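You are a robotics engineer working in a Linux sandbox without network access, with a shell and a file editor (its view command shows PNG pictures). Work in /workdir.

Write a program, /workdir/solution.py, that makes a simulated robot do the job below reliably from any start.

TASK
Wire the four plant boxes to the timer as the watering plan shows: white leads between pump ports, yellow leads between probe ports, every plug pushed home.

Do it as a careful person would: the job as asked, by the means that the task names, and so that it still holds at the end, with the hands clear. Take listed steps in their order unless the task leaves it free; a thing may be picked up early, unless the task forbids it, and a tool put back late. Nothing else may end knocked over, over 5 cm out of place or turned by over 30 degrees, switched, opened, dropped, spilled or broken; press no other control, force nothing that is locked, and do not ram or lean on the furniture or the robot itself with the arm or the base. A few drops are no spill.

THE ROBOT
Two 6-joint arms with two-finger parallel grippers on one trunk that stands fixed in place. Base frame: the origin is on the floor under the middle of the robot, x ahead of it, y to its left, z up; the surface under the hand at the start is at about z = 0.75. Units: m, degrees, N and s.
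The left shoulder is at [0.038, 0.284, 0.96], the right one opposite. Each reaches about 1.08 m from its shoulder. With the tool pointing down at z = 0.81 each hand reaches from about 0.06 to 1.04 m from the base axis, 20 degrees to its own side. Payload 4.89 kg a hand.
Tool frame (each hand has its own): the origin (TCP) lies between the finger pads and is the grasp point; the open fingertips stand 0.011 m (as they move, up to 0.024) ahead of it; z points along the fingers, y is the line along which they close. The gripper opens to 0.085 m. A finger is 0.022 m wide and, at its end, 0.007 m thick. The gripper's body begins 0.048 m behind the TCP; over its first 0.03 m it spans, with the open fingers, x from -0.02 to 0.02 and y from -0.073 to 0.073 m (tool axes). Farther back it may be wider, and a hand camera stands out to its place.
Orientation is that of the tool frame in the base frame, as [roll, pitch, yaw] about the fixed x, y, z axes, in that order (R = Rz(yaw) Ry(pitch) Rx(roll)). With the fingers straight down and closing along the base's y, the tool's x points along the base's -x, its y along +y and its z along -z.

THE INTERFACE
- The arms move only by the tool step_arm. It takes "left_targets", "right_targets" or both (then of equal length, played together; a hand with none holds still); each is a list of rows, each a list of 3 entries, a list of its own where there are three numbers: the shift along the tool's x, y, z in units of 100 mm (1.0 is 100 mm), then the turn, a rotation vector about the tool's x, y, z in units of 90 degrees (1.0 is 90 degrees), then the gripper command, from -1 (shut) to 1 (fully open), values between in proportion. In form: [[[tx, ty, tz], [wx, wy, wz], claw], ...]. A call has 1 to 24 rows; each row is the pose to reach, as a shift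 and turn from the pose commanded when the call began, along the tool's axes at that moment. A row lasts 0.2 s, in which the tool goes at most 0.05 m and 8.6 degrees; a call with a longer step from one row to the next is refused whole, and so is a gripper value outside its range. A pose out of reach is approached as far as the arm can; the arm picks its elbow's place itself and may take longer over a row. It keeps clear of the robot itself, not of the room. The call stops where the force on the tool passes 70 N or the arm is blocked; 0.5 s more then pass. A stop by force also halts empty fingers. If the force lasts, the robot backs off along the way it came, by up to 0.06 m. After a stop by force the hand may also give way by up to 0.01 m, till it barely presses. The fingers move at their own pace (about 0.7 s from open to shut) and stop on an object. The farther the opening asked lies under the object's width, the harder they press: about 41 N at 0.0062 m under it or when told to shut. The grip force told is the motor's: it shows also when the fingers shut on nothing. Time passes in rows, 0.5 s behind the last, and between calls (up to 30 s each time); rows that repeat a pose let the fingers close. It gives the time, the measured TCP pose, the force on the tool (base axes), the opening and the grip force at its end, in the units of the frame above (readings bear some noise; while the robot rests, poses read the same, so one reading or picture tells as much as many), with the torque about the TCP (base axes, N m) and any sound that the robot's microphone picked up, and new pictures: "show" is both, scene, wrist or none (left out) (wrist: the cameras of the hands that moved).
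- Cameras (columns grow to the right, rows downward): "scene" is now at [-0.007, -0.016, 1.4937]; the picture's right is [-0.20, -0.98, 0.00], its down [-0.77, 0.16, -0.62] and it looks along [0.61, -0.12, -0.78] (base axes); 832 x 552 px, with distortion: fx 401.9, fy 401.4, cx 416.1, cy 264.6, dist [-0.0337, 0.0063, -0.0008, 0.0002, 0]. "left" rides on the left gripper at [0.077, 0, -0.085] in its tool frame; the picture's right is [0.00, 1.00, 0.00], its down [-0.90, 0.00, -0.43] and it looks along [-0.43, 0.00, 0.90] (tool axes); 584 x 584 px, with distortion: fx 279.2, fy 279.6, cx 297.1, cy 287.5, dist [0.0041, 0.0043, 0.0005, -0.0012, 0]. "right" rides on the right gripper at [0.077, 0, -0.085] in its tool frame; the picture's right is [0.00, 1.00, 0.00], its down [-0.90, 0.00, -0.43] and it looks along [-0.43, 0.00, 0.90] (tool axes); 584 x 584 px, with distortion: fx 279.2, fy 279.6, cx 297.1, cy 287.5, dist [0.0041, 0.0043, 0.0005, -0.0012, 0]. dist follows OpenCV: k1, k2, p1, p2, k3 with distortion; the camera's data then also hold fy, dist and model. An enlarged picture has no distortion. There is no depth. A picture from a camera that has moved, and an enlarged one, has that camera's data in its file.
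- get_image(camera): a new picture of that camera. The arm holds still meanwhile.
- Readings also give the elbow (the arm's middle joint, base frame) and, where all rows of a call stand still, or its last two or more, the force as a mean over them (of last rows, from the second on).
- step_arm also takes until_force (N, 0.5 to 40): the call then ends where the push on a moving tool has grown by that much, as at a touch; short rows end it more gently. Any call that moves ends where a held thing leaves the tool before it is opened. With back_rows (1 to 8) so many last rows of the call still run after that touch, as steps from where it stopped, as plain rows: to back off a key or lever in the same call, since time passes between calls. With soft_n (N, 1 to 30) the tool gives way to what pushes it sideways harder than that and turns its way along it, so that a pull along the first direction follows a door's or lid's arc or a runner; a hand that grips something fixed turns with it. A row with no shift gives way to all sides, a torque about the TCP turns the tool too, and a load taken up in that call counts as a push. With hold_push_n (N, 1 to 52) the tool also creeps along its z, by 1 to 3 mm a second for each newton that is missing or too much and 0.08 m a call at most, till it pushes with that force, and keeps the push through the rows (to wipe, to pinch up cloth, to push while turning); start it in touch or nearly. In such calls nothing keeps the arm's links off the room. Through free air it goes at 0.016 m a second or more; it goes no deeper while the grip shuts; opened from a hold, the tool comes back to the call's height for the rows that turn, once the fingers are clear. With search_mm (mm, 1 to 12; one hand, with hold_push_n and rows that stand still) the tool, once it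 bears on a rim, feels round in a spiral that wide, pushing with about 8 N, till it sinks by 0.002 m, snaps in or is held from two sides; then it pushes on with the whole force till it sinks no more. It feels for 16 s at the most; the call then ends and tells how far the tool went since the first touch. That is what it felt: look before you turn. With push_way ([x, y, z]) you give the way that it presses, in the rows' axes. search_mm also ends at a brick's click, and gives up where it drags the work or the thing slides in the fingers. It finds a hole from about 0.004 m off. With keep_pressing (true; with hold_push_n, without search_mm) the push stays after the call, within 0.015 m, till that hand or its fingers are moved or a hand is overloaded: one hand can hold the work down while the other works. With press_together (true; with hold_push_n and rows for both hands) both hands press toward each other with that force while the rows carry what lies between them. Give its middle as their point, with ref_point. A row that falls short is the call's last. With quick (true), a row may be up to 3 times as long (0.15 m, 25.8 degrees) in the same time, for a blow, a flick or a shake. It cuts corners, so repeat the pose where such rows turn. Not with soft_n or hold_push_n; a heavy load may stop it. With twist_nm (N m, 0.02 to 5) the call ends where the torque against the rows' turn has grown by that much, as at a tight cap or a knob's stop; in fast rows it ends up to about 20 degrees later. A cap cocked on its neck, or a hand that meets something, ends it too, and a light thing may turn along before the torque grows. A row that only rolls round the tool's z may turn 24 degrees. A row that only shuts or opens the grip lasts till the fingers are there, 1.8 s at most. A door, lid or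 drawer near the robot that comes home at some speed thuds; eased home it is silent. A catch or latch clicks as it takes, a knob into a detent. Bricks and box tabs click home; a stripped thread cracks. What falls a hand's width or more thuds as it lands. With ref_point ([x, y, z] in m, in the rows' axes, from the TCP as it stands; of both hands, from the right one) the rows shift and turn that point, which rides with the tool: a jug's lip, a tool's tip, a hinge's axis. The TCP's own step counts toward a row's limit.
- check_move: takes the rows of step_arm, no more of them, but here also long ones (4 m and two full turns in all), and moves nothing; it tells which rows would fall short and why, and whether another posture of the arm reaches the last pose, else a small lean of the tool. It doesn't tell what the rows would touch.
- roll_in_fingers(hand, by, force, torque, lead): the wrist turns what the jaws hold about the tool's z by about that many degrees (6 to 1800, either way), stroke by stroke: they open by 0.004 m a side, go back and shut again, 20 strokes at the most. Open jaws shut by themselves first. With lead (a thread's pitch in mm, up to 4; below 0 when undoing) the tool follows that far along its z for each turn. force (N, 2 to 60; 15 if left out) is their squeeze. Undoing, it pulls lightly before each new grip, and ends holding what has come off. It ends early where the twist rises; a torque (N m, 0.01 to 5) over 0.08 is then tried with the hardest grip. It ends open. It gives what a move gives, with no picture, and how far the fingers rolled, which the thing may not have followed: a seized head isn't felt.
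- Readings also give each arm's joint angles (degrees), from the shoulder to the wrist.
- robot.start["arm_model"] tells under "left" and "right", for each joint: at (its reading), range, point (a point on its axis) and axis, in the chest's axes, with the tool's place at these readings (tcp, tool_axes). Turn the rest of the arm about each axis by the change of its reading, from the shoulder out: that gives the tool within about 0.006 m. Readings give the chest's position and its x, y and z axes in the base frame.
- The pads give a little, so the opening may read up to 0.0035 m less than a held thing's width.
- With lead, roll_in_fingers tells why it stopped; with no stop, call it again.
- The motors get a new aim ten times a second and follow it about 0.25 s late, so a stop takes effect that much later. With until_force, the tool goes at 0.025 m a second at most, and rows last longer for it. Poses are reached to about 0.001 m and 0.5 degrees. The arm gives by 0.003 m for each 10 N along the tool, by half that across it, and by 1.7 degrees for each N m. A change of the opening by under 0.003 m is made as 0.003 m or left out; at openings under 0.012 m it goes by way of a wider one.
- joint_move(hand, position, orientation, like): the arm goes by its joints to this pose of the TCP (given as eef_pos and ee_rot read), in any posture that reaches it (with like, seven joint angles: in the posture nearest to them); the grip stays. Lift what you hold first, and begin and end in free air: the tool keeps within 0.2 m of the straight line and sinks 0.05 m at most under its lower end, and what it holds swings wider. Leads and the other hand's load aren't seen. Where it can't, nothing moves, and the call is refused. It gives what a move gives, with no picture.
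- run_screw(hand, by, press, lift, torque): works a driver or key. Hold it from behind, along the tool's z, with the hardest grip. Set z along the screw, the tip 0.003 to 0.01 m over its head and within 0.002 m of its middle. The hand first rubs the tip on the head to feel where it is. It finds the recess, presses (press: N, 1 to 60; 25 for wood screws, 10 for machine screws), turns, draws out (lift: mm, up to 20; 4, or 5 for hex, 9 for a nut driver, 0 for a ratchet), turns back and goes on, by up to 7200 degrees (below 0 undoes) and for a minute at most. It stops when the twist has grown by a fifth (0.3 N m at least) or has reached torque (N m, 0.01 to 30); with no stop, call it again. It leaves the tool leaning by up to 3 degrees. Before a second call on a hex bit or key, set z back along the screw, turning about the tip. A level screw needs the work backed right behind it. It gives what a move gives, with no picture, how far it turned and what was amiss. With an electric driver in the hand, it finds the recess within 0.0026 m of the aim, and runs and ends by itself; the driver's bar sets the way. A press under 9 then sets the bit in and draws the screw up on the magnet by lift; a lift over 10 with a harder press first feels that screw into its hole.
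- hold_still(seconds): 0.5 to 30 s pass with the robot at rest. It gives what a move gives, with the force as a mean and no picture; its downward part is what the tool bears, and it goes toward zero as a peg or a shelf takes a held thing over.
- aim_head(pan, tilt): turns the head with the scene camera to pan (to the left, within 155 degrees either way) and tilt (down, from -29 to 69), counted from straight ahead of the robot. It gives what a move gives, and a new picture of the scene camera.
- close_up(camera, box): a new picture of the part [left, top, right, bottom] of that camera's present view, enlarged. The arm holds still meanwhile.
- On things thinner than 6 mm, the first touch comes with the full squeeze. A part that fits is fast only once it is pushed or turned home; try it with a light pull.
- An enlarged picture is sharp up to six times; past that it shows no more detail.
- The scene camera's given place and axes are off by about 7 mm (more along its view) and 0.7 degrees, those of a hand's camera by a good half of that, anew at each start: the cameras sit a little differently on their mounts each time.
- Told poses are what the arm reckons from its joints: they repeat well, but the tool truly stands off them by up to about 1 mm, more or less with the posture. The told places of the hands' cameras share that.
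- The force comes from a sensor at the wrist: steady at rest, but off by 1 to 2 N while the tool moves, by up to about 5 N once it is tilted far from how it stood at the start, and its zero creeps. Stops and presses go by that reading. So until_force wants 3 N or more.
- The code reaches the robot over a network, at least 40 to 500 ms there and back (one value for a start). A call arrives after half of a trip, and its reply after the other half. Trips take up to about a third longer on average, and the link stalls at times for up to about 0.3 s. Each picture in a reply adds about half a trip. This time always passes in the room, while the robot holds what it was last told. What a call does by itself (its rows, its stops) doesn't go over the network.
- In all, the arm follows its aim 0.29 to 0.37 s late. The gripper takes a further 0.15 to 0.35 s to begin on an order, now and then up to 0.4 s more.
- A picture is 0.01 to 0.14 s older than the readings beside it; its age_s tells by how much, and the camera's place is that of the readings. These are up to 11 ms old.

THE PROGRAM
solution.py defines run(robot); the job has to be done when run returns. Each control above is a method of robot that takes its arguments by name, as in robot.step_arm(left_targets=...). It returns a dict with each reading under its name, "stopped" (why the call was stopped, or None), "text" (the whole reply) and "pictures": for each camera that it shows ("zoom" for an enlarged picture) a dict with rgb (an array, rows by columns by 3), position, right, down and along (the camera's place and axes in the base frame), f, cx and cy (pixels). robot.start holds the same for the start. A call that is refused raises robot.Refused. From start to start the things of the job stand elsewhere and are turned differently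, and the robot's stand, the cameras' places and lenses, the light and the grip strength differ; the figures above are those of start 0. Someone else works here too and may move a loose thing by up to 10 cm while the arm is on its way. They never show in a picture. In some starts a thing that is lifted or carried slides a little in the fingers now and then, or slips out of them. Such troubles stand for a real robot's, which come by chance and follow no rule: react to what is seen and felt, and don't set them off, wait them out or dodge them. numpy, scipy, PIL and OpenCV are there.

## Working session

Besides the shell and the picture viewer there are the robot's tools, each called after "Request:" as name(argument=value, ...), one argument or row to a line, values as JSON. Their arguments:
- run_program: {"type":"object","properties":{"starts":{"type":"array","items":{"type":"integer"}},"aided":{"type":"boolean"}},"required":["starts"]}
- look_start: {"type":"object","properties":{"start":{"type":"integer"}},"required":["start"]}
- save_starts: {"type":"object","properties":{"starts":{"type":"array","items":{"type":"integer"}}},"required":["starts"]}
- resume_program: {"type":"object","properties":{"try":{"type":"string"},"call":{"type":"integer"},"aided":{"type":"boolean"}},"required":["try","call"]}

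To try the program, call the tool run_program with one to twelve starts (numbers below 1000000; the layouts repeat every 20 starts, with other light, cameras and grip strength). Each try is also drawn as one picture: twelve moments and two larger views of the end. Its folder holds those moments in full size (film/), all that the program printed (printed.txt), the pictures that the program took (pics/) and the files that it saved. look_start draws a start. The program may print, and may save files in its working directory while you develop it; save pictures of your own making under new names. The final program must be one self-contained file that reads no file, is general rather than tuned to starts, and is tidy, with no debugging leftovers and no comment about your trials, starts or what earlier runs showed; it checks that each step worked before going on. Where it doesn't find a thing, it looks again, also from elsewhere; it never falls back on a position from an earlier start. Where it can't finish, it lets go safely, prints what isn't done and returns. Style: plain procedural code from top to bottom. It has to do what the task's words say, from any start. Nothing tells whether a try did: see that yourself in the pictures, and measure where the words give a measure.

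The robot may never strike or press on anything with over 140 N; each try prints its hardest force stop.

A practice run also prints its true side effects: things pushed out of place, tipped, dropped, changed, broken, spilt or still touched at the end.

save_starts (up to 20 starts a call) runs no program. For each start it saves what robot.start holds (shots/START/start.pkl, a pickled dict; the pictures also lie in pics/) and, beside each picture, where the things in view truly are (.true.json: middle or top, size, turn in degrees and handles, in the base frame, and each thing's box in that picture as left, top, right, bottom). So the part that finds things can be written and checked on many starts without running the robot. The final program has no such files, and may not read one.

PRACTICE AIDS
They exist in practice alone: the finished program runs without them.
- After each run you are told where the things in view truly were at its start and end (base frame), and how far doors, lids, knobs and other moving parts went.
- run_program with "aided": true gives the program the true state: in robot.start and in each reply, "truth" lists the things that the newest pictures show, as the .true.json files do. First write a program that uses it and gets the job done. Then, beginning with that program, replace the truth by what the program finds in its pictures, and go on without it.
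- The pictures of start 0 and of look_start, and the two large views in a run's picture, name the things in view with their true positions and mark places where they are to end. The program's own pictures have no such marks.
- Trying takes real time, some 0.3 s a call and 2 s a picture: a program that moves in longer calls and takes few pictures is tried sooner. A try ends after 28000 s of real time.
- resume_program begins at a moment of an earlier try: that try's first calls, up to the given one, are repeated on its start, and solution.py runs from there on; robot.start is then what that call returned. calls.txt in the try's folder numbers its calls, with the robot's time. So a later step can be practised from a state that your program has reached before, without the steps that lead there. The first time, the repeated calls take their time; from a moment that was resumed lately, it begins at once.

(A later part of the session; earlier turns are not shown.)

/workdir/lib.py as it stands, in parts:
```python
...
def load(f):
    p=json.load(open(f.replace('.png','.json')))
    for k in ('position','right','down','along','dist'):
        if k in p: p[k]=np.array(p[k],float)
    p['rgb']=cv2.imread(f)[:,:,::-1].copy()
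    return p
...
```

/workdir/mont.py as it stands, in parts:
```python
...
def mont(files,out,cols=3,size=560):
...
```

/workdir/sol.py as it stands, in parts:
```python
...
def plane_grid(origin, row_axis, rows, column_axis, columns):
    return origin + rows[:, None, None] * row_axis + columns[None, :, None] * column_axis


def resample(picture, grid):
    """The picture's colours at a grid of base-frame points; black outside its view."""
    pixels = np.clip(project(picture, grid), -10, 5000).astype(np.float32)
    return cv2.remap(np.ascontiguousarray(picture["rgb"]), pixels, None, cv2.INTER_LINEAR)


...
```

```bash
cd /workdir && cat src/70_survey.py src/80_handle.py src/90_job.py
```

```text
# ---------------------------------------------------------------- looking round

def study_plan(bot):
    """The rack's rough pose and the plan, from the head camera; (None, None) if it can't see them."""
    robot = bot["robot"]
    move(bot, {hand: [park_pose(bot, hand)] for hand in HANDS})
    for aim in (None, (0, 45), (12, 38), (-12, 38), (0, 55)):
        reply = robot.aim_head(pan=aim[0], tilt=aim[1]) if aim else robot.get_image(camera="scene")
        picture = reply["pictures"]["scene"]
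        rack = find_rack(picture)
        if rack is None:
            continue
        corners = [(x, y, z) for x, z in ((0.10, -0.02), (0.26, 0.22)) for y in (-0.25, 0.25)]
        pixels = np.clip(project(picture, from_rack(rack, corners)), 0, picture["rgb"].shape[1::-1])
        plan = read_plan(close_up(bot, "scene", np.r_[pixels.min(axis=0), pixels.max(axis=0)]), rack)
        if plan:
            return rack, plan
    return None, None


def calibrate(bot, rough):
    """View the ports from several sides to get, for each hand, the rack's pose and its camera's mount."""
    views = (((-0.10, 0.17, 0.09), 0, 30, (130, 130, 460, 460)),
             ((-0.06, 0.16, 0.06), 55, 25, (130, 150, 460, 480)),
             ((-0.06, 0.20, 0.05), 0, 45, (130, 130, 460, 460)),
             ((-0.06, 0.16, 0.06), -55, 25, (130, 150, 460, 480)),
             ((-0.05, 0.15, 0.05), 0, 0, (170, 260, 420, 510)))
    for sidestep in (0.0, 0.03, -0.02):
        bot["rack"], bot["mount"] = dict.fromkeys(HANDS, rough), dict.fromkeys(HANDS, np.zeros(6))
        sightings, miss = {hand: [] for hand in HANDS}, dict.fromkeys(HANDS, np.inf)
        for (x, y, z), yaw, pitch, box in views:
            move(bot, {hand: [rack_pose(bot["rack"][hand], (x, (y + sidestep) * SIDE[hand], z), yaw, pitch)]
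                       for hand in HANDS})
            for hand in HANDS:
                picture = close_up(bot, hand, box)
                ports = match_ports(remount(picture, bot["mount"][hand]), bot["rack"][hand],
                                    0.16 * SIDE[hand], 0.02 if sightings[hand] else 0.05)
                if ports:
                    sightings[hand].append((picture, *ports))
                    bot["rack"][hand], bot["mount"][hand], miss[hand] = fit_rack(sightings[hand], rough)
        if all(len(sightings[hand]) >= 4 and miss[hand] < 0.0005 for hand in HANDS):
            return True
    return False


def overview(bot, y, x=-0.15):
    """A top view of the desk in front of the rack, from above that place in the rack's frame."""
    hand = min(HANDS, key=lambda h: stretch(bot, h, from_rack(bot["rack"][h], (x, y, 0))))
    rack = bot["rack"][hand]
    travel(bot, hand, [rack_pose(rack, (x, y, 0.2), 0, 7)])
    pictures = [remount(close_up(bot, hand, box), bot["mount"][hand])
                for box in ((0, 0, 312, 312), (272, 0, 584, 312))]
    return top_view(pictures, from_rack(rack, (-0.16, y, LYING_Z)), rack["yaw"], 0.31, 0.62, 0.001)


def seated_plug(rack, y):
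    return np.r_[from_rack(rack, (-PLUG_FRONT, y, 0.0)), rack["yaw"], 0.0]


def loose_plugs(bot, view, kind):
    """The plugs of a view that aren't in a port."""
    seated = [project(view, seated_plug(bot["rack"]["left"], y)[:3]) for y in bot["seated"]]
    return [(plug, quality) for plug, quality in find_plugs(view, kind)
            if all(np.linalg.norm(project(view, plug[:3]) - pixel) * view["cell"] > 0.018 for pixel in seated)]


def sight_plugs(bot, kind, count, places):
    """Look from place after place till that many loose plugs are clearly seen."""
    plugs, views = [], []
    for place in places:
        views.append(overview(bot, *place))
        merged = []
        for plug, quality in sorted(plugs + loose_plugs(bot, views[-1], kind), key=lambda item: -item[1]):
            if all(plug_gap(plug, other) > 0.008 for other, _ in merged):
                merged.append((plug, quality))
        plugs = merged
        if sum(quality > 0.5 for _, quality in plugs) >= count:
            break
    bot["view"] = views[0]
    return plugs, views


def cord_costs(views, kind, plugs):
    """For each two plugs, how unlikely it looks that one cord joins them."""
    costs = np.full((len(plugs), len(plugs)), NO_CORD)
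    for view in views if len(plugs) > 2 else []:
        for k, plug in enumerate(plugs):
            if costs[k].min() > 0.3 * NO_CORD:
                endings = follow_cord(view, kind, plug, plugs, CORD_LENGTH + 0.04)[1]
                costs[k] = costs[:, k] = np.minimum(costs[k], endings)
    return costs


def first_survey(bot, kind):
    """Find the leads of one kind: each has its loose plugs and the port that holds its other end."""
    side = 1 if kind == "pump" else -1
    found, views = sight_plugs(bot, kind, 8, [(y * side,) for y in (0.2, 0.4, 0.0, -0.2, -0.4)])
    plugs = [plug for plug, _ in found[:min(8, len(found) // 2 * 2)]]
    apart = np.array([[np.linalg.norm(a[:3] - b[:3]) for a in plugs] for b in plugs])
    pairs = cheapest_pairing(cord_costs(views, kind, plugs) + 20 * apart, list(range(len(plugs))))[0]
    bot["leads"][kind] = [{"plugs": [plugs[a], plugs[b]], "port": None} for a, b in pairs]


def survey(bot, kind):
    """Bring the leads of one kind up to date: where their loose plugs lie and which belong together."""
    leads = bot["leads"][kind]
    owners = [k for k, lead in enumerate(leads) for _ in lead["plugs"]]
    plugs = [plug for lead in leads for plug in lead["plugs"]]
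    side = np.sign(np.mean([to_rack(bot["rack"]["left"], plug[:3])[1] for plug in plugs]))
    places = [(0.2 * side,), (0.0, -0.12), (0.36 * side, -0.12), (-0.2 * side,)]
    found, views = sight_plugs(bot, kind, len(plugs), places)
    costs = np.zeros((len(plugs), len(found)))
    for k, plug in enumerate(plugs):
        weight = 0.3 if leads[owners[k]].get("handled") else 1.0
        costs[k] = [weight * np.log1p(np.linalg.norm(plug[:2] - other[:2]) / 0.01) - 8 * min(quality, 0.65)
                    for other, quality in found]
    for old, new in zip(*linear_sum_assignment(costs)):
        plugs[old] = found[new][0]

    owners += [k for k, lead in enumerate(leads) if lead["port"] is not None]
    costs = np.full((len(owners), len(owners)), NO_CORD)
    costs[:len(plugs), :len(plugs)] = cord_costs(views, kind, plugs)
    costs[len(plugs):, len(plugs):] = np.inf
    costs += 0.25 * NO_CORD * np.not_equal.outer(owners, owners)
    bot["leads"][kind] = [{"plugs": [plugs[k] for k in pair if k < len(plugs)],
                           "port": leads[owners[pair[1]]]["port"] if pair[1] >= len(plugs) else None}
                          for pair in cheapest_pairing(costs, list(range(len(owners))))[0]]


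def free_spot(bot):
    """A bare place on the desk, between the trays, that both hands reach."""
    view = bot["view"]
    taken = (np.maximum(view["pump"], view["probe"]) > 0.6) | (view["rim"] > 0) | ~view["seen"]
    taken = cv2.morphologyEx(taken.astype(np.uint8), cv2.MORPH_OPEN, np.ones((2, 2)))
    room = cv2.distanceTransform(1 - taken, cv2.DIST_L2, 5) * view["cell"]
    x, y, _ = np.moveaxis(to_rack(bot["rack"]["left"], view["grid"]), -1, 0)
    merit = np.minimum(room, 0.04) - 0.15 * np.hypot(x + 0.2, y) - (abs(x + 0.17) > 0.07) - (abs(y) > 0.11)
    return view["grid"][np.unravel_index(merit.argmax(), merit.shape)]


# ---------------------------------------------------------------- handling a plug

def pose_holding(point, angles, offset):
    """The pose that brings what lies at offset in the tool's frame to that point."""
    return np.r_[point - tool_axes(*angles) @ offset, angles]


def grasp_pose(bot, hand, plug):
    angles = (wrist_yaw(bot, hand, plug, plug[3]), plug[4] if abs(plug[4]) > 4 else 0.0, 0.0)
    return pose_holding(plug[:3], angles, np.array([-0.001, 0.0, FINGERTIP - PLUG_RADIUS]))


def near_rack(bot, point, yaw):
    """Whether the gripper, down at the desk over that point, would touch the rack or its plugs."""
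    rack = bot["rack"]["left"]
    x, y, _ = to_rack(rack, point)
    sideways = abs(np.sin(np.radians(yaw - rack["yaw"])))
    if any(abs(y - port) < 0.026 for port in bot["seated"]) and x > -0.05 - 0.01 * sideways:
        return True
    return abs(y) < 0.31 and x > -0.022 - 0.035 * sideways


def locate_plug(bot, hand, kind, plug):
    """Measure a plug from straight above and aslant; the hand ends just over it. None if it's gone."""
    pose = grasp_pose(bot, hand, plug)
    ahead = next((d for d in (0.07, 0.05, 0.03) if stretch(bot, hand, plug[:3] + d * heading(plug[3])) < REACH), 0)
    over = raised(shifted(pose, ahead * heading(plug[3])), CLEAR_Z)
    over[3] = arm_heading(bot, hand, over) + np.clip(over[3] - arm_heading(bot, hand, over), -WRIST_TURN, WRIST_TURN)
    if not travel(bot, hand, [over]):
        return None
    above = view_of(bot, hand, plug, 0.14, 0.0005)
    close = [found for found, _ in find_plugs(above, kind) if np.linalg.norm(found[:2] - plug[:2]) < 0.011]
    if not close or abs(wrap(close[0][3] - plug[3])) > 30:
        return None
    pose = grasp_pose(bot, hand, close[0])
    if not move(bot, {hand: [raised(pose, CLEAR_Z - 0.01), shifted(pose, 0.035 * UP)]}):
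        return None
    aslant = view_of(bot, hand, close[0], 0.08, 0.0003)
    heights = close[0] + np.outer(np.arange(-0.007, 0.02, 0.001), [0, 0, 1, 0, 0])
    plug = heights[outline_match(aslant, kind, heights, 0.0015).argmax()]
    plug, _ = fit_plug([above, aslant], kind, plug, np.diag([0.0005, 0.0005, 0.0005, 2, 3]), [0.0015, 0.0007])
    return plug if outline_match(aslant, kind, plug[None], 0.0015)[0] > 0.25 else None


def take_plug(bot, hand, plug):
    """Grip the plug under the hand. Gives its middle in the tool's frame, or None with open fingers."""
    pose = grasp_pose(bot, hand, plug)
    forward = tool_axes(*pose[3:])[:, 2]
    move(bot, {hand: [shifted(pose, -0.018 * forward), shifted(pose, 0.0 * forward)]}, until_force=5)
    for _ in range(2):
        here = measured(bot, hand)
        overlap = FINGERTIP - (plug[:3] - here[:3]) @ forward
        if overlap < 0.0005:
            return None
        if abs(set_grip(bot, hand, 0.0) - 2 * PLUG_RADIUS) < 0.0013:
            here = measured(bot, hand)
            return tool_axes(*here[3:]).T @ (plug[:3] - here[:3]) * [1, 0, 1]
        set_grip(bot, hand, OPEN_GAP)
        if overlap < 0.0025:
            return None
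        move(bot, {hand: [shifted(here, (0.0015 - overlap) * forward)]})
    return None


def holds_plug(bot, hand):
    return abs(finger_gap(bot, hand) - 2 * PLUG_RADIUS) < 0.002


def seat_in_fingers(bot, hand, kind, offset):
    """How far the held plug has slid (m) and tipped (degrees) since it was taken, by the hand's camera."""
    pose = measured(bot, hand)
    plug = np.r_[pose[:3] + tool_axes(*pose[3:]) @ offset, pose[3], pose[4]]
    view = view_of(bot, hand, plug, 0.07, 0.0003)
    along, across = np.r_[heading(plug[3]), 0, 0], np.r_[heading(plug[3] + 90), 0, 0]
    slides = plug + np.outer(np.arange(-0.008, 0.0081, 0.001), along)
    seen, match = fit_plug([view], kind, slides[outline_match(view, kind, slides, 0.0015).argmax()],
                           [0.0005 * along, 0.0003 * across, [0, 0, 0, 0, 3]], [0.0012, 0.0007])
    return (seen - plug) @ along, seen[4] - plug[4], (seen - plug) @ across, match


def carry_to_port(bot, hand, offset, y):
    """Lift the held plug and bring it in front of the port at y, keeping its cord off the rack."""
    rack, start = bot["rack"][hand], bot["aim"][hand]
    height = rack["origin"][2] + 0.04
    x_from, y_from, _ = to_rack(rack, start[:3])
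    end = raised(pose_holding(from_rack(rack, (-0.075, y, 0.0)), (rack["yaw"], 0, 0), offset), height)
    bow = np.r_[from_rack(rack, (min(x_from, -0.15) / 2 - 0.075, 0.3 * y_from + 0.7 * y, 0.04)),
                0.4 * start[3] + 0.6 * end[3], 0, 0]
    return move(bot, {hand: [raised(start, height), bow, end]}) and holds_plug(bot, hand)


def push_home(bot, hand, kind, offset, y):
    """Feel the held plug into the port at y and press till it snaps. True if it is home."""
    rack = bot["rack"][hand]
    inward = heading(rack["yaw"])
    home = pose_holding(seated_plug(rack, y)[:3], (rack["yaw"], 0, 0), offset)
    ready = shifted(home, -(PIN_LENGTH[kind] + 0.004) * inward)
    if not move(bot, {hand: [shifted(ready, 0.018 * UP - 0.004 * inward), ready]}) or not holds_plug(bot, hand):
        return False
    tip = (offset - [PLUG_FRONT + PIN_LENGTH[kind], 0, 0]).tolist()
    bot["sounds"] = ""
    for options in ({"hold_push_n": 30, "search_mm": 5}, {"hold_push_n": 50}):
        move(bot, {hand: [bot["aim"][hand]] * 6}, push_way=[-1, 0, 0], ref_point=tip, **options)
        here = measured(bot, hand)
        short = (seated_plug(rack, y)[:3] - here[:3] - tool_axes(*here[3:]) @ offset) @ inward
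        if "snap" in bot["sounds"] and short < 0.005:
            return True
        if short > PIN_LENGTH[kind] - 0.002 or not holds_plug(bot, hand):
            break
    move(bot, {hand: [shifted(measured(bot, hand), -(PIN_LENGTH[kind] + 0.015) * inward)]})
    return False


def let_go(bot, hand):
    for _ in range(2):
        if set_grip(bot, hand, OPEN_GAP) > OPEN_GAP - 0.004:
            break


def lay_down(bot, hand, offset, cord_from):
    """Lay the held plug on a bare spot with its cord toward cord_from; gives the plug as laid."""
    spot = free_spot(bot)
    away = spot - cord_from
    yaw = wrist_yaw(bot, hand, spot, np.clip(np.degrees(np.arctan2(away[1], away[0])), -100, 100))
    pose = pose_holding(spot, (yaw, 0, 0), offset)
    height = bot["rack"][hand]["origin"][2] + 0.045
    move(bot, {hand: [raised(bot["aim"][hand], height), raised(pose, height), shifted(pose, 0.008 * UP)]})
    move(bot, {hand: [shifted(pose, -0.007 * UP)]}, until_force=4)
    let_go(bot, hand)
    return np.r_[spot, yaw, 0.0]


def draw_out(bot, hand, kind, plug):
    """Take a plug that can't be gripped where it lies by its cord and draw it toward the bare desk."""
    view = bot["view"]
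    course = follow_cord(view, kind, plug, [], 0.16)[0]
    best_cost, best = np.inf, None
    for k in range(2, len(course) - 8):
        way = course[k - 1] - course[k + 1]
        yaw = np.degrees(np.arctan2(way[1], way[0]))
        soles = np.array([course[k] + a * heading(yaw) + b * heading(yaw + 90)
                          for a in np.linspace(-0.013, 0.013, 9) for b in (-0.016, -0.011, -0.006, 0.006, 0.011, 0.016)])
        cost = sum((likeness_at(view, name, soles) > 0.5).mean() for name in KINDS + ("rim",)) + 0.004 * k
        if cost < best_cost and not near_rack(bot, course[k], yaw) and stretch(bot, hand, course[k]) < REACH:
            best_cost, best = cost, (course[k], (wrap(2 * yaw) / 2, 0, 0))
    if best is None:
        return
    pose = pose_holding(*best, np.array([0, 0, FINGERTIP]))
    travel(bot, hand, [raised(pose, CLEAR_Z), shifted(pose, 0.02 * UP)])
    move(bot, {hand: [shifted(pose, -0.008 * UP)]}, until_force=4)
    if 0.001 < set_grip(bot, hand, 0.0) < 0.007:
        way = (free_spot(bot) - pose[:3]) * [1, 1, 0]
        end = shifted(pose, way * min(1.0, 0.08 / np.linalg.norm(way)))
        move(bot, {hand: [shifted(pose, 0.03 * UP), shifted(end, 0.04 * UP), shifted(end, 0.012 * UP)]})
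    let_go(bot, hand)


# ---------------------------------------------------------------- the job

def choose_step(bot, kind, ports, attempt):
    """The lead to work on, which of its loose plugs to take, and the port that it goes to."""
    rack = bot["rack"]["left"]
    for lead in bot["leads"][kind]:
        if lead["port"] in ports:
            return lead, 0, ports[1 - ports.index(lead["port"])]
    spare = [lead for lead in bot["leads"][kind] if lead["port"] is None]
    if not spare:
        return None
    middle = from_rack(rack, (0, np.mean(ports), 0))
    lead = min(spare, key=lambda lead: sum(np.linalg.norm(plug[:3] - middle) for plug in lead["plugs"]))
    places = to_rack(rack, np.array(lead["plugs"])[:, :3])
    first = (places[:, 0].argmax() + attempt // 2) % 2
    return lead, first, min(ports, key=lambda y: abs(y - places[1 - first, 1]))


def choose_hand(bot, plug, y):
    """The hand to take a plug with, and whether it also reaches the port at y."""
    port = seated_plug(bot["rack"]["left"], y)
    farthest = {hand: max(stretch(bot, hand, plug), stretch(bot, hand, port)) for hand in HANDS}
    hand = min(HANDS, key=farthest.get)
    if farthest[hand] < REACH:
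        return hand, True
    return min(HANDS, key=lambda hand: stretch(bot, hand, plug)), False


def plug_in(bot, kind, lead, index, y):
    """One try to bring a plug of the lead home in the port at y. The hand ends empty."""
    plug = lead["plugs"][index]
    hand, direct = choose_hand(bot, plug, y)
    rack = bot["rack"][hand]
    other_end = lead["plugs"][1 - index] if lead["port"] is None else seated_plug(rack, lead["port"])
    offset = None
    if not near_rack(bot, plug[:3], plug[3]):
        located = locate_plug(bot, hand, kind, plug)
        if located is None and not bot["missed"]:
            bot["missed"] = True
            return False
        offset = None if located is None else take_plug(bot, hand, located)
    lead["handled"], bot["missed"] = True, False
    if offset is None:
        draw_out(bot, hand, kind, plug)
        return False
    if direct and carry_to_port(bot, hand, offset, y):
        slid, tipped, *_ = seat_in_fingers(bot, hand, kind, offset)
        if abs(slid) < 0.03 and abs(tipped) < 80 and push_home(bot, hand, kind, offset, y):
            let_go(bot, hand)
            return True
    if finger_gap(bot, hand) > 0.002:
        lead["plugs"][index] = lay_down(bot, hand, offset, other_end[:3])
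    else:
        let_go(bot, hand)
    return False


def connect(bot, kind, ports):
    """Join two ports by one lead of that kind, trying each plug several times."""
    attempt = 0
    while attempt < 8 and not all(y in bot["seated"] for y in ports):
        if kind not in bot["leads"]:
            first_survey(bot, kind)
        elif bot["leads"][kind]:
            survey(bot, kind)
        step = choose_step(bot, kind, ports, attempt)
        if step is None:
            return
        lead, index, y = step
        attempt += 1
        if plug_in(bot, kind, lead, index, y):
            attempt = 0
            bot["seated"].add(y)
            lead["port"] = y
            del lead["plugs"][index]
            bot["leads"][kind] = [lead for lead in bot["leads"][kind] if lead["plugs"]]


def wire(bot):
    """Do the whole job; gives a list of what isn't done."""
    rough, plan = study_plan(bot)
    if plan is None:
        return ["all leads: the rack or its plan wasn't seen"]
    if not calibrate(bot, rough):
        return ["all leads: the ports weren't seen"]
    links = [(name, kind, (box + BOX_PORT_Y[kind], TIMER_PORT_Y[kind][plan[name, kind] - 1]))
             for name, box in zip(rough["boxes"], BOX_Y) for kind in KINDS]
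    # Leads that cross the rack's middle go first, inner boxes before outer ones,
    # so that no slack comes to lie on plugs that are still waiting.
    links.sort(key=lambda link: (link[2][0] * link[2][1] > 0, abs(link[2][0])))
    bot["gap"] = dict.fromkeys(HANDS, OPEN_GAP)
    for _, kind, ports in links:
        connect(bot, kind, ports)
    return [f"the {kind} lead of {name}" for name, kind, ports in links if not bot["seated"].issuperset(ports)]


def run(robot):
    bot = {"robot": robot, "reply": robot.start, "gap": dict.fromkeys(HANDS, FULL_GAP), "sounds": "",
           "rack": None, "leads": {}, "seated": set(), "missed": False}
    bot["aim"] = {hand: measured(bot, hand) for hand in HANDS}
    missing = wire(bot)
    move(bot, {hand: [raised(bot["aim"][hand], CLEAR_Z), park_pose(bot, hand)] for hand in HANDS})
    print("Not done: " + "; ".join(missing) if missing else "All eight leads are plugged in as the plan shows.")
```

```bash
cd /workdir && cat dev.py lim.py build.sh lib.py mont.py
```

```text
# ======== DEV
import time as _t, pickle as _pk
np.set_printoptions(precision=4,suppress=True,linewidth=200)
_B={'n':0}
def _fmt(v):
    if isinstance(v,dict): return '{..}' if ('robot' in v or 'grid' in v) else '{'+','.join(f'{k}:{_fmt(x)}' for k,x in v.items())+'}'
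    if isinstance(v,(list,tuple)): return '('+', '.join(_fmt(x) for x in v)+')'
    if isinstance(v,np.ndarray): return '['+' '.join('%.4f'%x if abs(x)<1.2 else '%.1f'%x for x in v.ravel())+']'
    if isinstance(v,(float,np.floating)): return '%.4f'%v
    return str(v)
def _wrap(name,pre=False):
    f=globals()[name]
    def g(bot,*a,**k):
        _B['bot']=bot
        if pre: print(f"{bot['reply']['time']:.0f} c{_B.get('c',0)} >{name}",_fmt(a))
        r=f(bot,*a,**k)
        print(f"{bot['reply']['time']:.0f} c{_B.get('c',0)}  {name}",'' if pre else _fmt(a),'->',_fmt(r))
        if name=='calibrate': print(_fmt(bot['rack']),_fmt(bot['mount']))
        if name in('survey','first_survey'):
            print('     leads',[(l['port'] and round(l['port'],3),[(*(to_rack(bot['rack']['left'],p[:3])[:2]*1000).round().astype(int).tolist(),int(p[3])) for p in l['plugs']]) for l in bot['leads'][a[0]]])
        if name in('plug_in','calibrate'):
            _pk.dump({k:v for k,v in bot.items() if k in('rack','mount','leads','seated','gap','aim')},open(f"state_{_B.get('c',0):03d}.pkl",'wb'))
        return r
    globals()[name]=g
for _n in ['study_plan','calibrate','first_survey','survey','locate_plug','take_plug','carry_to_port','seat_in_fingers','push_home','lay_down','draw_out','inspect_ports','press_again']:
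    if _n in globals(): _wrap(_n)
_wrap('plug_in',True)
_move=move
def move(bot,paths,**o):
    ok=_move(bot,paths,**o); r=bot['reply']
    if not ok or o or r.get('heard'):
        h=list(paths)[0]
        print(f"      mv {r['time']} {h}",{k:v for k,v in o.items() if k in('until_force','hold_push_n','search_mm')},_fmt(measured(bot,h)),r[h+'_ft_force'],r[h+'_finger_gap'],r[h+'_gripper_force'],r.get(f'the {h} tool went since the first touch',''),'HEARD '+str(r['heard']) if r.get('heard') else '',(r['stopped'] or '')[:110])
    return ok
def _draw(view,found,tag):
    im=(np.clip(np.dstack([view['pump']*.8,view['pump']*.8+view['probe']*.8,view['pump']*.8+view['probe']*.8+view['rim']*.4]),0,1)*255).astype(np.uint8)
    P=lambda X:project(view,X).round().astype(np.int32)
    for pl,q in found:
        ax=plug_axis(pl);n=np.cross(ax,[0,0,1]);c=pl[:3]
        cv2.polylines(im,[P(np.array([c+a*ax+b*n for a,b in [(-.013,.006),(.013,.006),(.023,0),(.013,-.006),(-.013,-.006)]]))],True,(0,0,255),1)
        cv2.putText(im,'%d'%(q*100),tuple(int(v) for v in P(c+0.03*ax)+[-8,4]),0,0.4,(0,255,0),1)
    cv2.imwrite(f"d{_B.get('c',0):03d}_{tag}.jpg",im)
_fp=find_plugs
def find_plugs(view,kind):
    r=_fp(view,kind); _draw(view,r,'ov' if view['cell']>0.0009 else 'ab'); print('     q',[round(float(q),2) for _,q in r]); return r
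_vo=view_of
def view_of(bot,hand,plug,size,cell):
    v=_vo(bot,hand,plug,size,cell)
    tr=[t for t in _B.get('truth') or [] if 'plug' in t['name'] and np.linalg.norm(np.array(t['centre'])-plug[:3])<0.015]
    if tr and cell<0.0004: print('     TRUE',tr[0]['centre'],tr[0]['yaw'],tr[0]['tilt'],'vs',_fmt(plug))
    _B.setdefault('log',[]).append(dict(z=_B['z'],c=_B['c'],hand=hand,plug=plug,size=size,cell=cell,mount=bot['mount'][hand],true=tr,pose=measured(bot,hand)))
    _pk.dump(_B['log'],open('views.pkl','wb'))
    return v
class _R:
    def __init__(s,r): s.r=r; s.start=r.start; s.Refused=r.Refused
    def __getattr__(s,n):
        def f(**k):
            _B['c']=_B.get('c',0)+1
            if n=='close_up': _B['z']=_B.get('z',-1)+1
            x=getattr(s.r,n)(**k)
            if x.get('truth'): _B['truth']=x['truth']
            if x.get('time',0)>_B.get('limit',1500): raise TimeoutError
            return x
        return f
_run=run
def run(robot):
    t=_t.time()
    try: _run(_R(robot))
    except TimeoutError: print('LIMIT')
    print('real',_t.time()-t); print(' '*3000)
_B['limit']=150
#!/bin/bash
cd /workdir; cat src/[0-9]*.py > sol.py; cat sol.py $@ > solution.py
import numpy as np, cv2, pickle, json
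def proj(p,P):
    P=np.atleast_2d(np.asarray(P,float))-np.asarray(p['position'])
    x=P@np.asarray(p['right']);y=P@np.asarray(p['down']);z=P@np.asarray(p['along'])
    x=x/z;y=y/z
    k=p.get('dist')
    if k is not None:
        r=x*x+y*y; s=1+k[0]*r+k[1]*r*r+k[4]*r**3
        x,y=x*s+2*k[2]*x*y+k[3]*(r+2*x*x),y*s+k[2]*(r+2*y*y)+2*k[3]*x*y
    return np.stack([p['f']*x+p['cx'],p.get('fy',p['f'])*y+p['cy']],1)
def load(f):
    p=json.load(open(f.replace('.png','.json')))
    for k in ('position','right','down','along','dist'):
        if k in p: p[k]=np.array(p[k],float)
    p['rgb']=cv2.imread(f)[:,:,::-1].copy()
    return p
def ray(p,uv):
    uv=np.atleast_2d(np.asarray(uv,float))
    K=np.array([[p['f'],0,p['cx']],[0,p.get('fy',p['f']),p['cy']],[0,0,1]])
    n=cv2.undistortPoints(uv[:,None,:],K,np.asarray(p.get('dist',np.zeros(5)),float))[:,0]
    d=n[:,:1]*p['right']+n[:,1:]*p['down']+p['along']
    return d/np.linalg.norm(d,axis=1,keepdims=True)
def tri(obs):
    A=np.zeros((3,3));b=np.zeros(3)
    for p,uv in obs:
        d=ray(p,uv)[0];M=np.eye(3)-np.outer(d,d);A+=M;b+=M@p['position']
    X=np.linalg.solve(A,b)
    return X,[np.linalg.norm(proj(p,X)[0]-uv) for p,uv in obs]
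def onplane(p,uv,axis,val):
    d=ray(p,uv);t=(val-p['position'][axis])/d[:,axis]
    return p['position']+d*t[:,None]
np.set_printoptions(precision=4,suppress=True,linewidth=160)
def rack_truth(i):
    t=json.load(open(f'/workdir/shots/{i%20}/pics/000_scene.true.json'))['things']
    c=np.mean([x['centre'] for x in t if x['name']=='white pump plug'],0)
    d=np.round((c-[0.522,0.14,0.761])/0.05)*0.05
    return np.array([0.67,-0.14,0.786])+d
def drawview(sol,view,kind,found,paths=(),scale=1):
    im=(np.clip(np.dstack([view['pump']*.8,view['pump']*.8+view['probe']*.8,view['pump']*.8+view['probe']*.8+view['rim']*.4]),0,1)*255).astype(np.uint8)
    im=cv2.resize(im,None,fx=scale,fy=scale)
    P=lambda X:((sol.project(view,X)+.5)*scale-.5).round().astype(np.int32)
    for pa in paths: cv2.polylines(im,[P(pa)],False,(255,100,0),1)
    for pl,q in found:
        ax=sol.plug_axis(pl);n=np.cross(ax,[0,0,1]);c=pl[:3]
        cv2.polylines(im,[P(np.array([c+a*ax+b*n for a,b in [(-.013,.006),(.013,.006),(.023,0),(.013,-.006),(-.013,-.006)]]))],True,(0,0,255),1)
        cv2.putText(im,'%d'%(q*100),tuple(int(v) for v in P(c+0.03*ax)+[-8,4]),0,0.4,(0,255,0),1)
    return im
import sys,cv2,numpy as np
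def mont(files,out,cols=3,size=560):
    ims=[]
    for f in files:
        im=cv2.imread(f) if isinstance(f,str) else f
        s=size/max(im.shape[:2]); im=cv2.resize(im,None,fx=s,fy=s,interpolation=cv2.INTER_AREA if s<1 else cv2.INTER_CUBIC)
        if isinstance(f,str): cv2.putText(im,f.split('/')[-1],(3,14),0,0.5,(0,255,0),1)
        ims.append(im)
    H=max(i.shape[0] for i in ims);W=max(i.shape[1] for i in ims)
    rows=(len(ims)+cols-1)//cols
    M=np.zeros((H*rows,W*min(cols,len(ims)),3),np.uint8)
    for k,im in enumerate(ims): M[k//cols*H:k//cols*H+im.shape[0],k%cols*W:k%cols*W+im.shape[1]]=im
    cv2.imwrite(out,M)
if __name__=='__main__': mont(sys.argv[3:],'/workdir/v/a.png',int(sys.argv[1]),int(sys.argv[2]))
```

View /workdir/runs/007_start11/film.png

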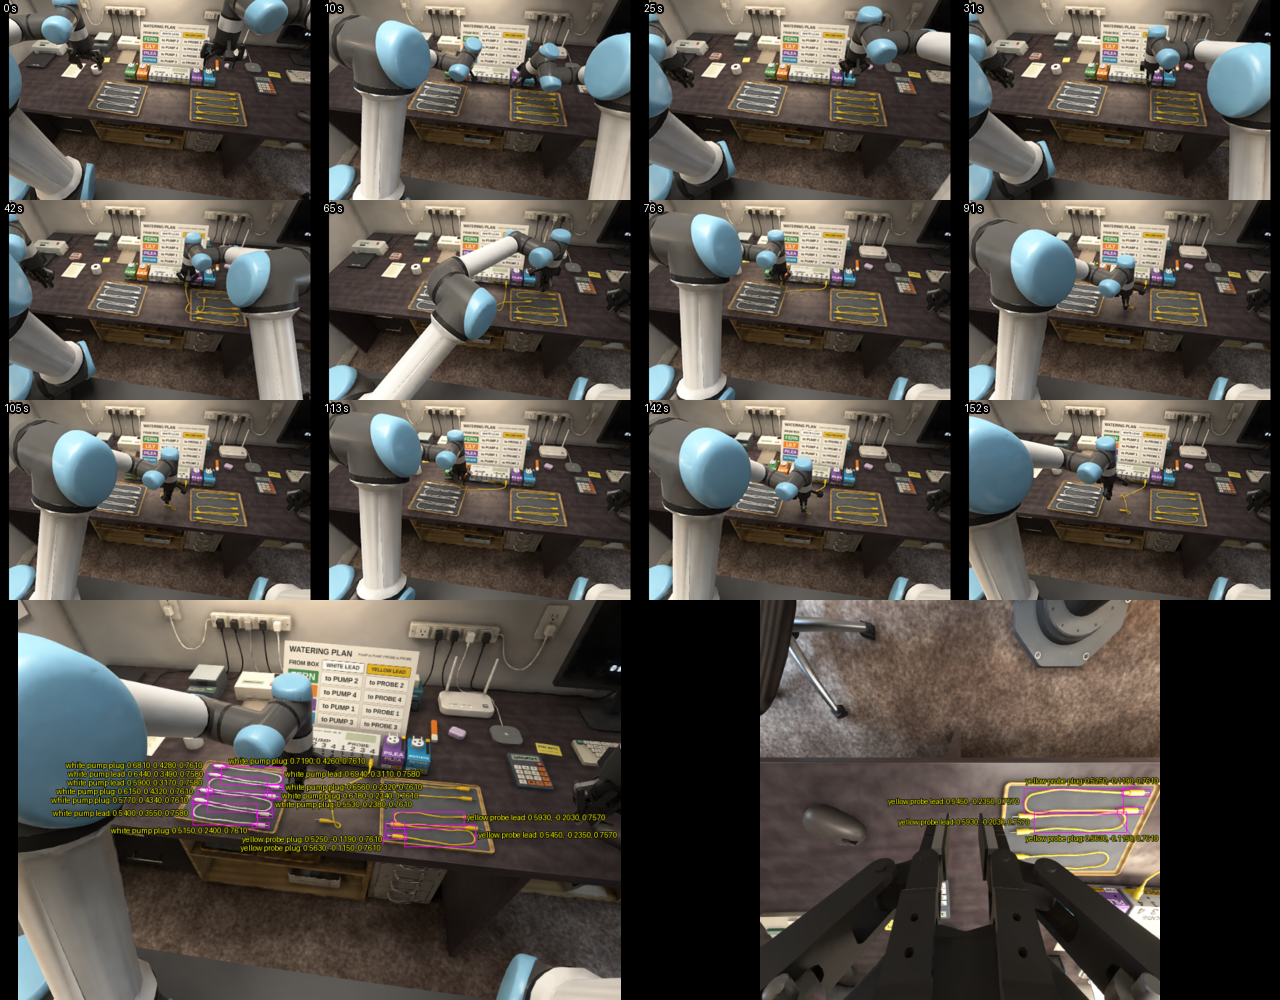

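```bash
cd /workdir && sed -n 28,70p runs/007_start11/calls.txt | cut -c1-420; ls runs/007_start11/film runs/007_start11/pics | head -80
```

```text
28 40.1 s step_arm
29 40.4 s close_up
30 41.8 s step_arm
31 53.1 s step_arm
32 55.0 s step_arm
33 57.5 s step_arm
34 57.8 s close_up
35 58.1 s close_up
36 64.7 s step_arm
37 64.9 s close_up
38 67.6 s step_arm
39 67.9 s close_up
40 70.3 s step_arm
41 71.9 s step_arm
42 75.3 s step_arm
43 75.6 s close_up
44 77.0 s step_arm
45 83.6 s step_arm
46 85.7 s step_arm
47 86.8 s step_arm
48 90.7 s step_arm
49 92.4 s step_arm
50 93.8 s step_arm
51 97.8 s step_arm
52 98.0 s close_up
53 98.4 s close_up
54 102.5 s step_arm
55 102.7 s close_up
56 104.5 s step_arm
57 104.8 s close_up
58 107.8 s step_arm
59 109.5 s step_arm
60 113.1 s step_arm
61 113.4 s close_up
62 114.8 s step_arm
63 133.3 s step_arm
64 135.3 s step_arm
65 136.4 s step_arm
66 140.1 s step_arm
67 141.5 s step_arm
68 143.5 s step_arm
69 147.2 s step_arm
70 147.5 s close_up
runs/007_start11/film:
00_0s.png
01_10s.png
02_25s.png
03_31s.png
04_42s.png
05_65s.png
06_76s.png
07_91s.png
08_105s.png
09_113s.png
10_142s.png
11_152s.png

runs/007_start11/pics:
000_left.json
000_left.png
000_right.json
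000_right.png
000_scene.json
000_scene.png
002_scene.json
002_scene.png
003_zoom.json
003_zoom.png
005_zoom.json
005_zoom.png
006_zoom.json
006_zoom.png
009_zoom.json
009_zoom.png
010_zoom.json
010_zoom.png
012_zoom.json
012_zoom.png
013_zoom.json
013_zoom.png
016_zoom.json
016_zoom.png
017_zoom.json
017_zoom.png
019_zoom.json
019_zoom.png
020_zoom.json
020_zoom.png
023_zoom.json
023_zoom.png
024_zoom.json
024_zoom.png
026_zoom.json
026_zoom.png
029_zoom.json
029_zoom.png
034_zoom.json
034_zoom.png
041_zoom.json
041_zoom.png
042_zoom.json
042_zoom.png
045_zoom.json
045_zoom.png
047_zoom.json
047_zoom.png
052_zoom.json
052_zoom.png
065_zoom.json
065_zoom.png
066_zoom.json
066_zoom.png
068_zoom.json
068_zoom.png
071_zoom.json
071_zoom.png
076_zoom.json
076_zoom.png
087_zoom.json
087_zoom.png
088_zoom.json
088_zoom.png
```

```bash
cd /workdir && python3 mont.py 3 500 runs/007_start11/pics/{026,029,034,045,047,052,068,071,076}_zoom.png
```

```text
(no output)
```

View /workdir/v/a.png

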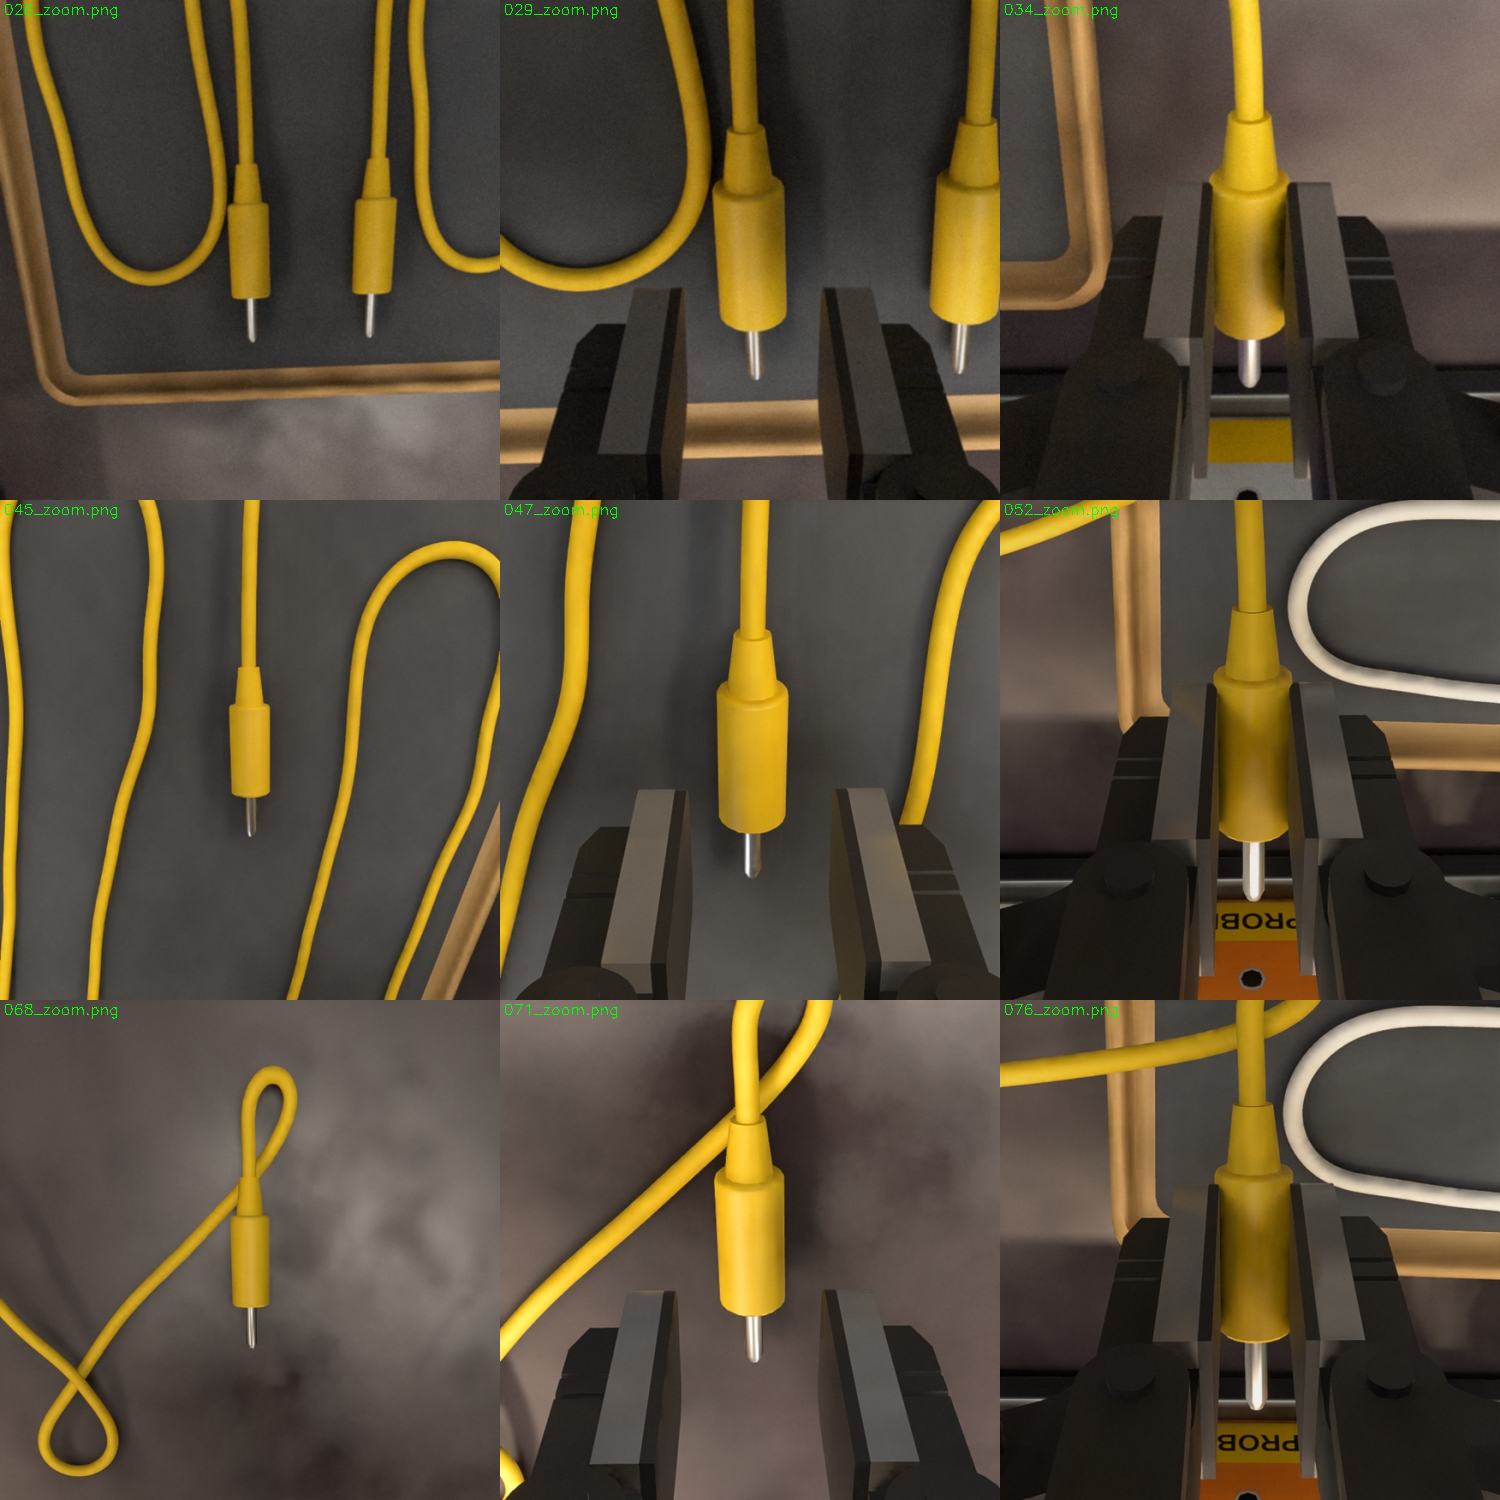

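```bash
cd /workdir && cat > t4.py <<'E'
import sol,lib,pickle,cv2,numpy as np
from mont import mont
R='runs/007_start11/'
st=pickle.load(open(R+'state_018.pkl','rb'))
ims=[]
for pair in (('023','024'),('041','042'),('065','066'),('087','088')):
    out=0
    for n in pair:
        p=lib.load(R+f'pics/{n}_zoom.png')
        g=sol.plane_grid(np.array([0.7,0.06,0.786]),np.array([-1,0,0.]),np.arange(-0.2,0.2,0.001),np.array([0,-1.,0]),np.arange(-0.35,0.35,0.001))
        out=np.maximum(out,sol.resample(p,g))
    out=np.ascontiguousarray(out[:,:,::-1]); cv2.line(out,(0,130),(700,130),(0,255,0),1)
    ims.append(out)
for f in ('03_31s','11_152s'): 
    im=cv2.imread(R+f'film/{f}.png'); print(im.shape); ims.append(im)
mont(ims,'v/a.png',2,700)
E
python3 t4.py
```

```text
(400, 640, 3)
(400, 640, 3)
```

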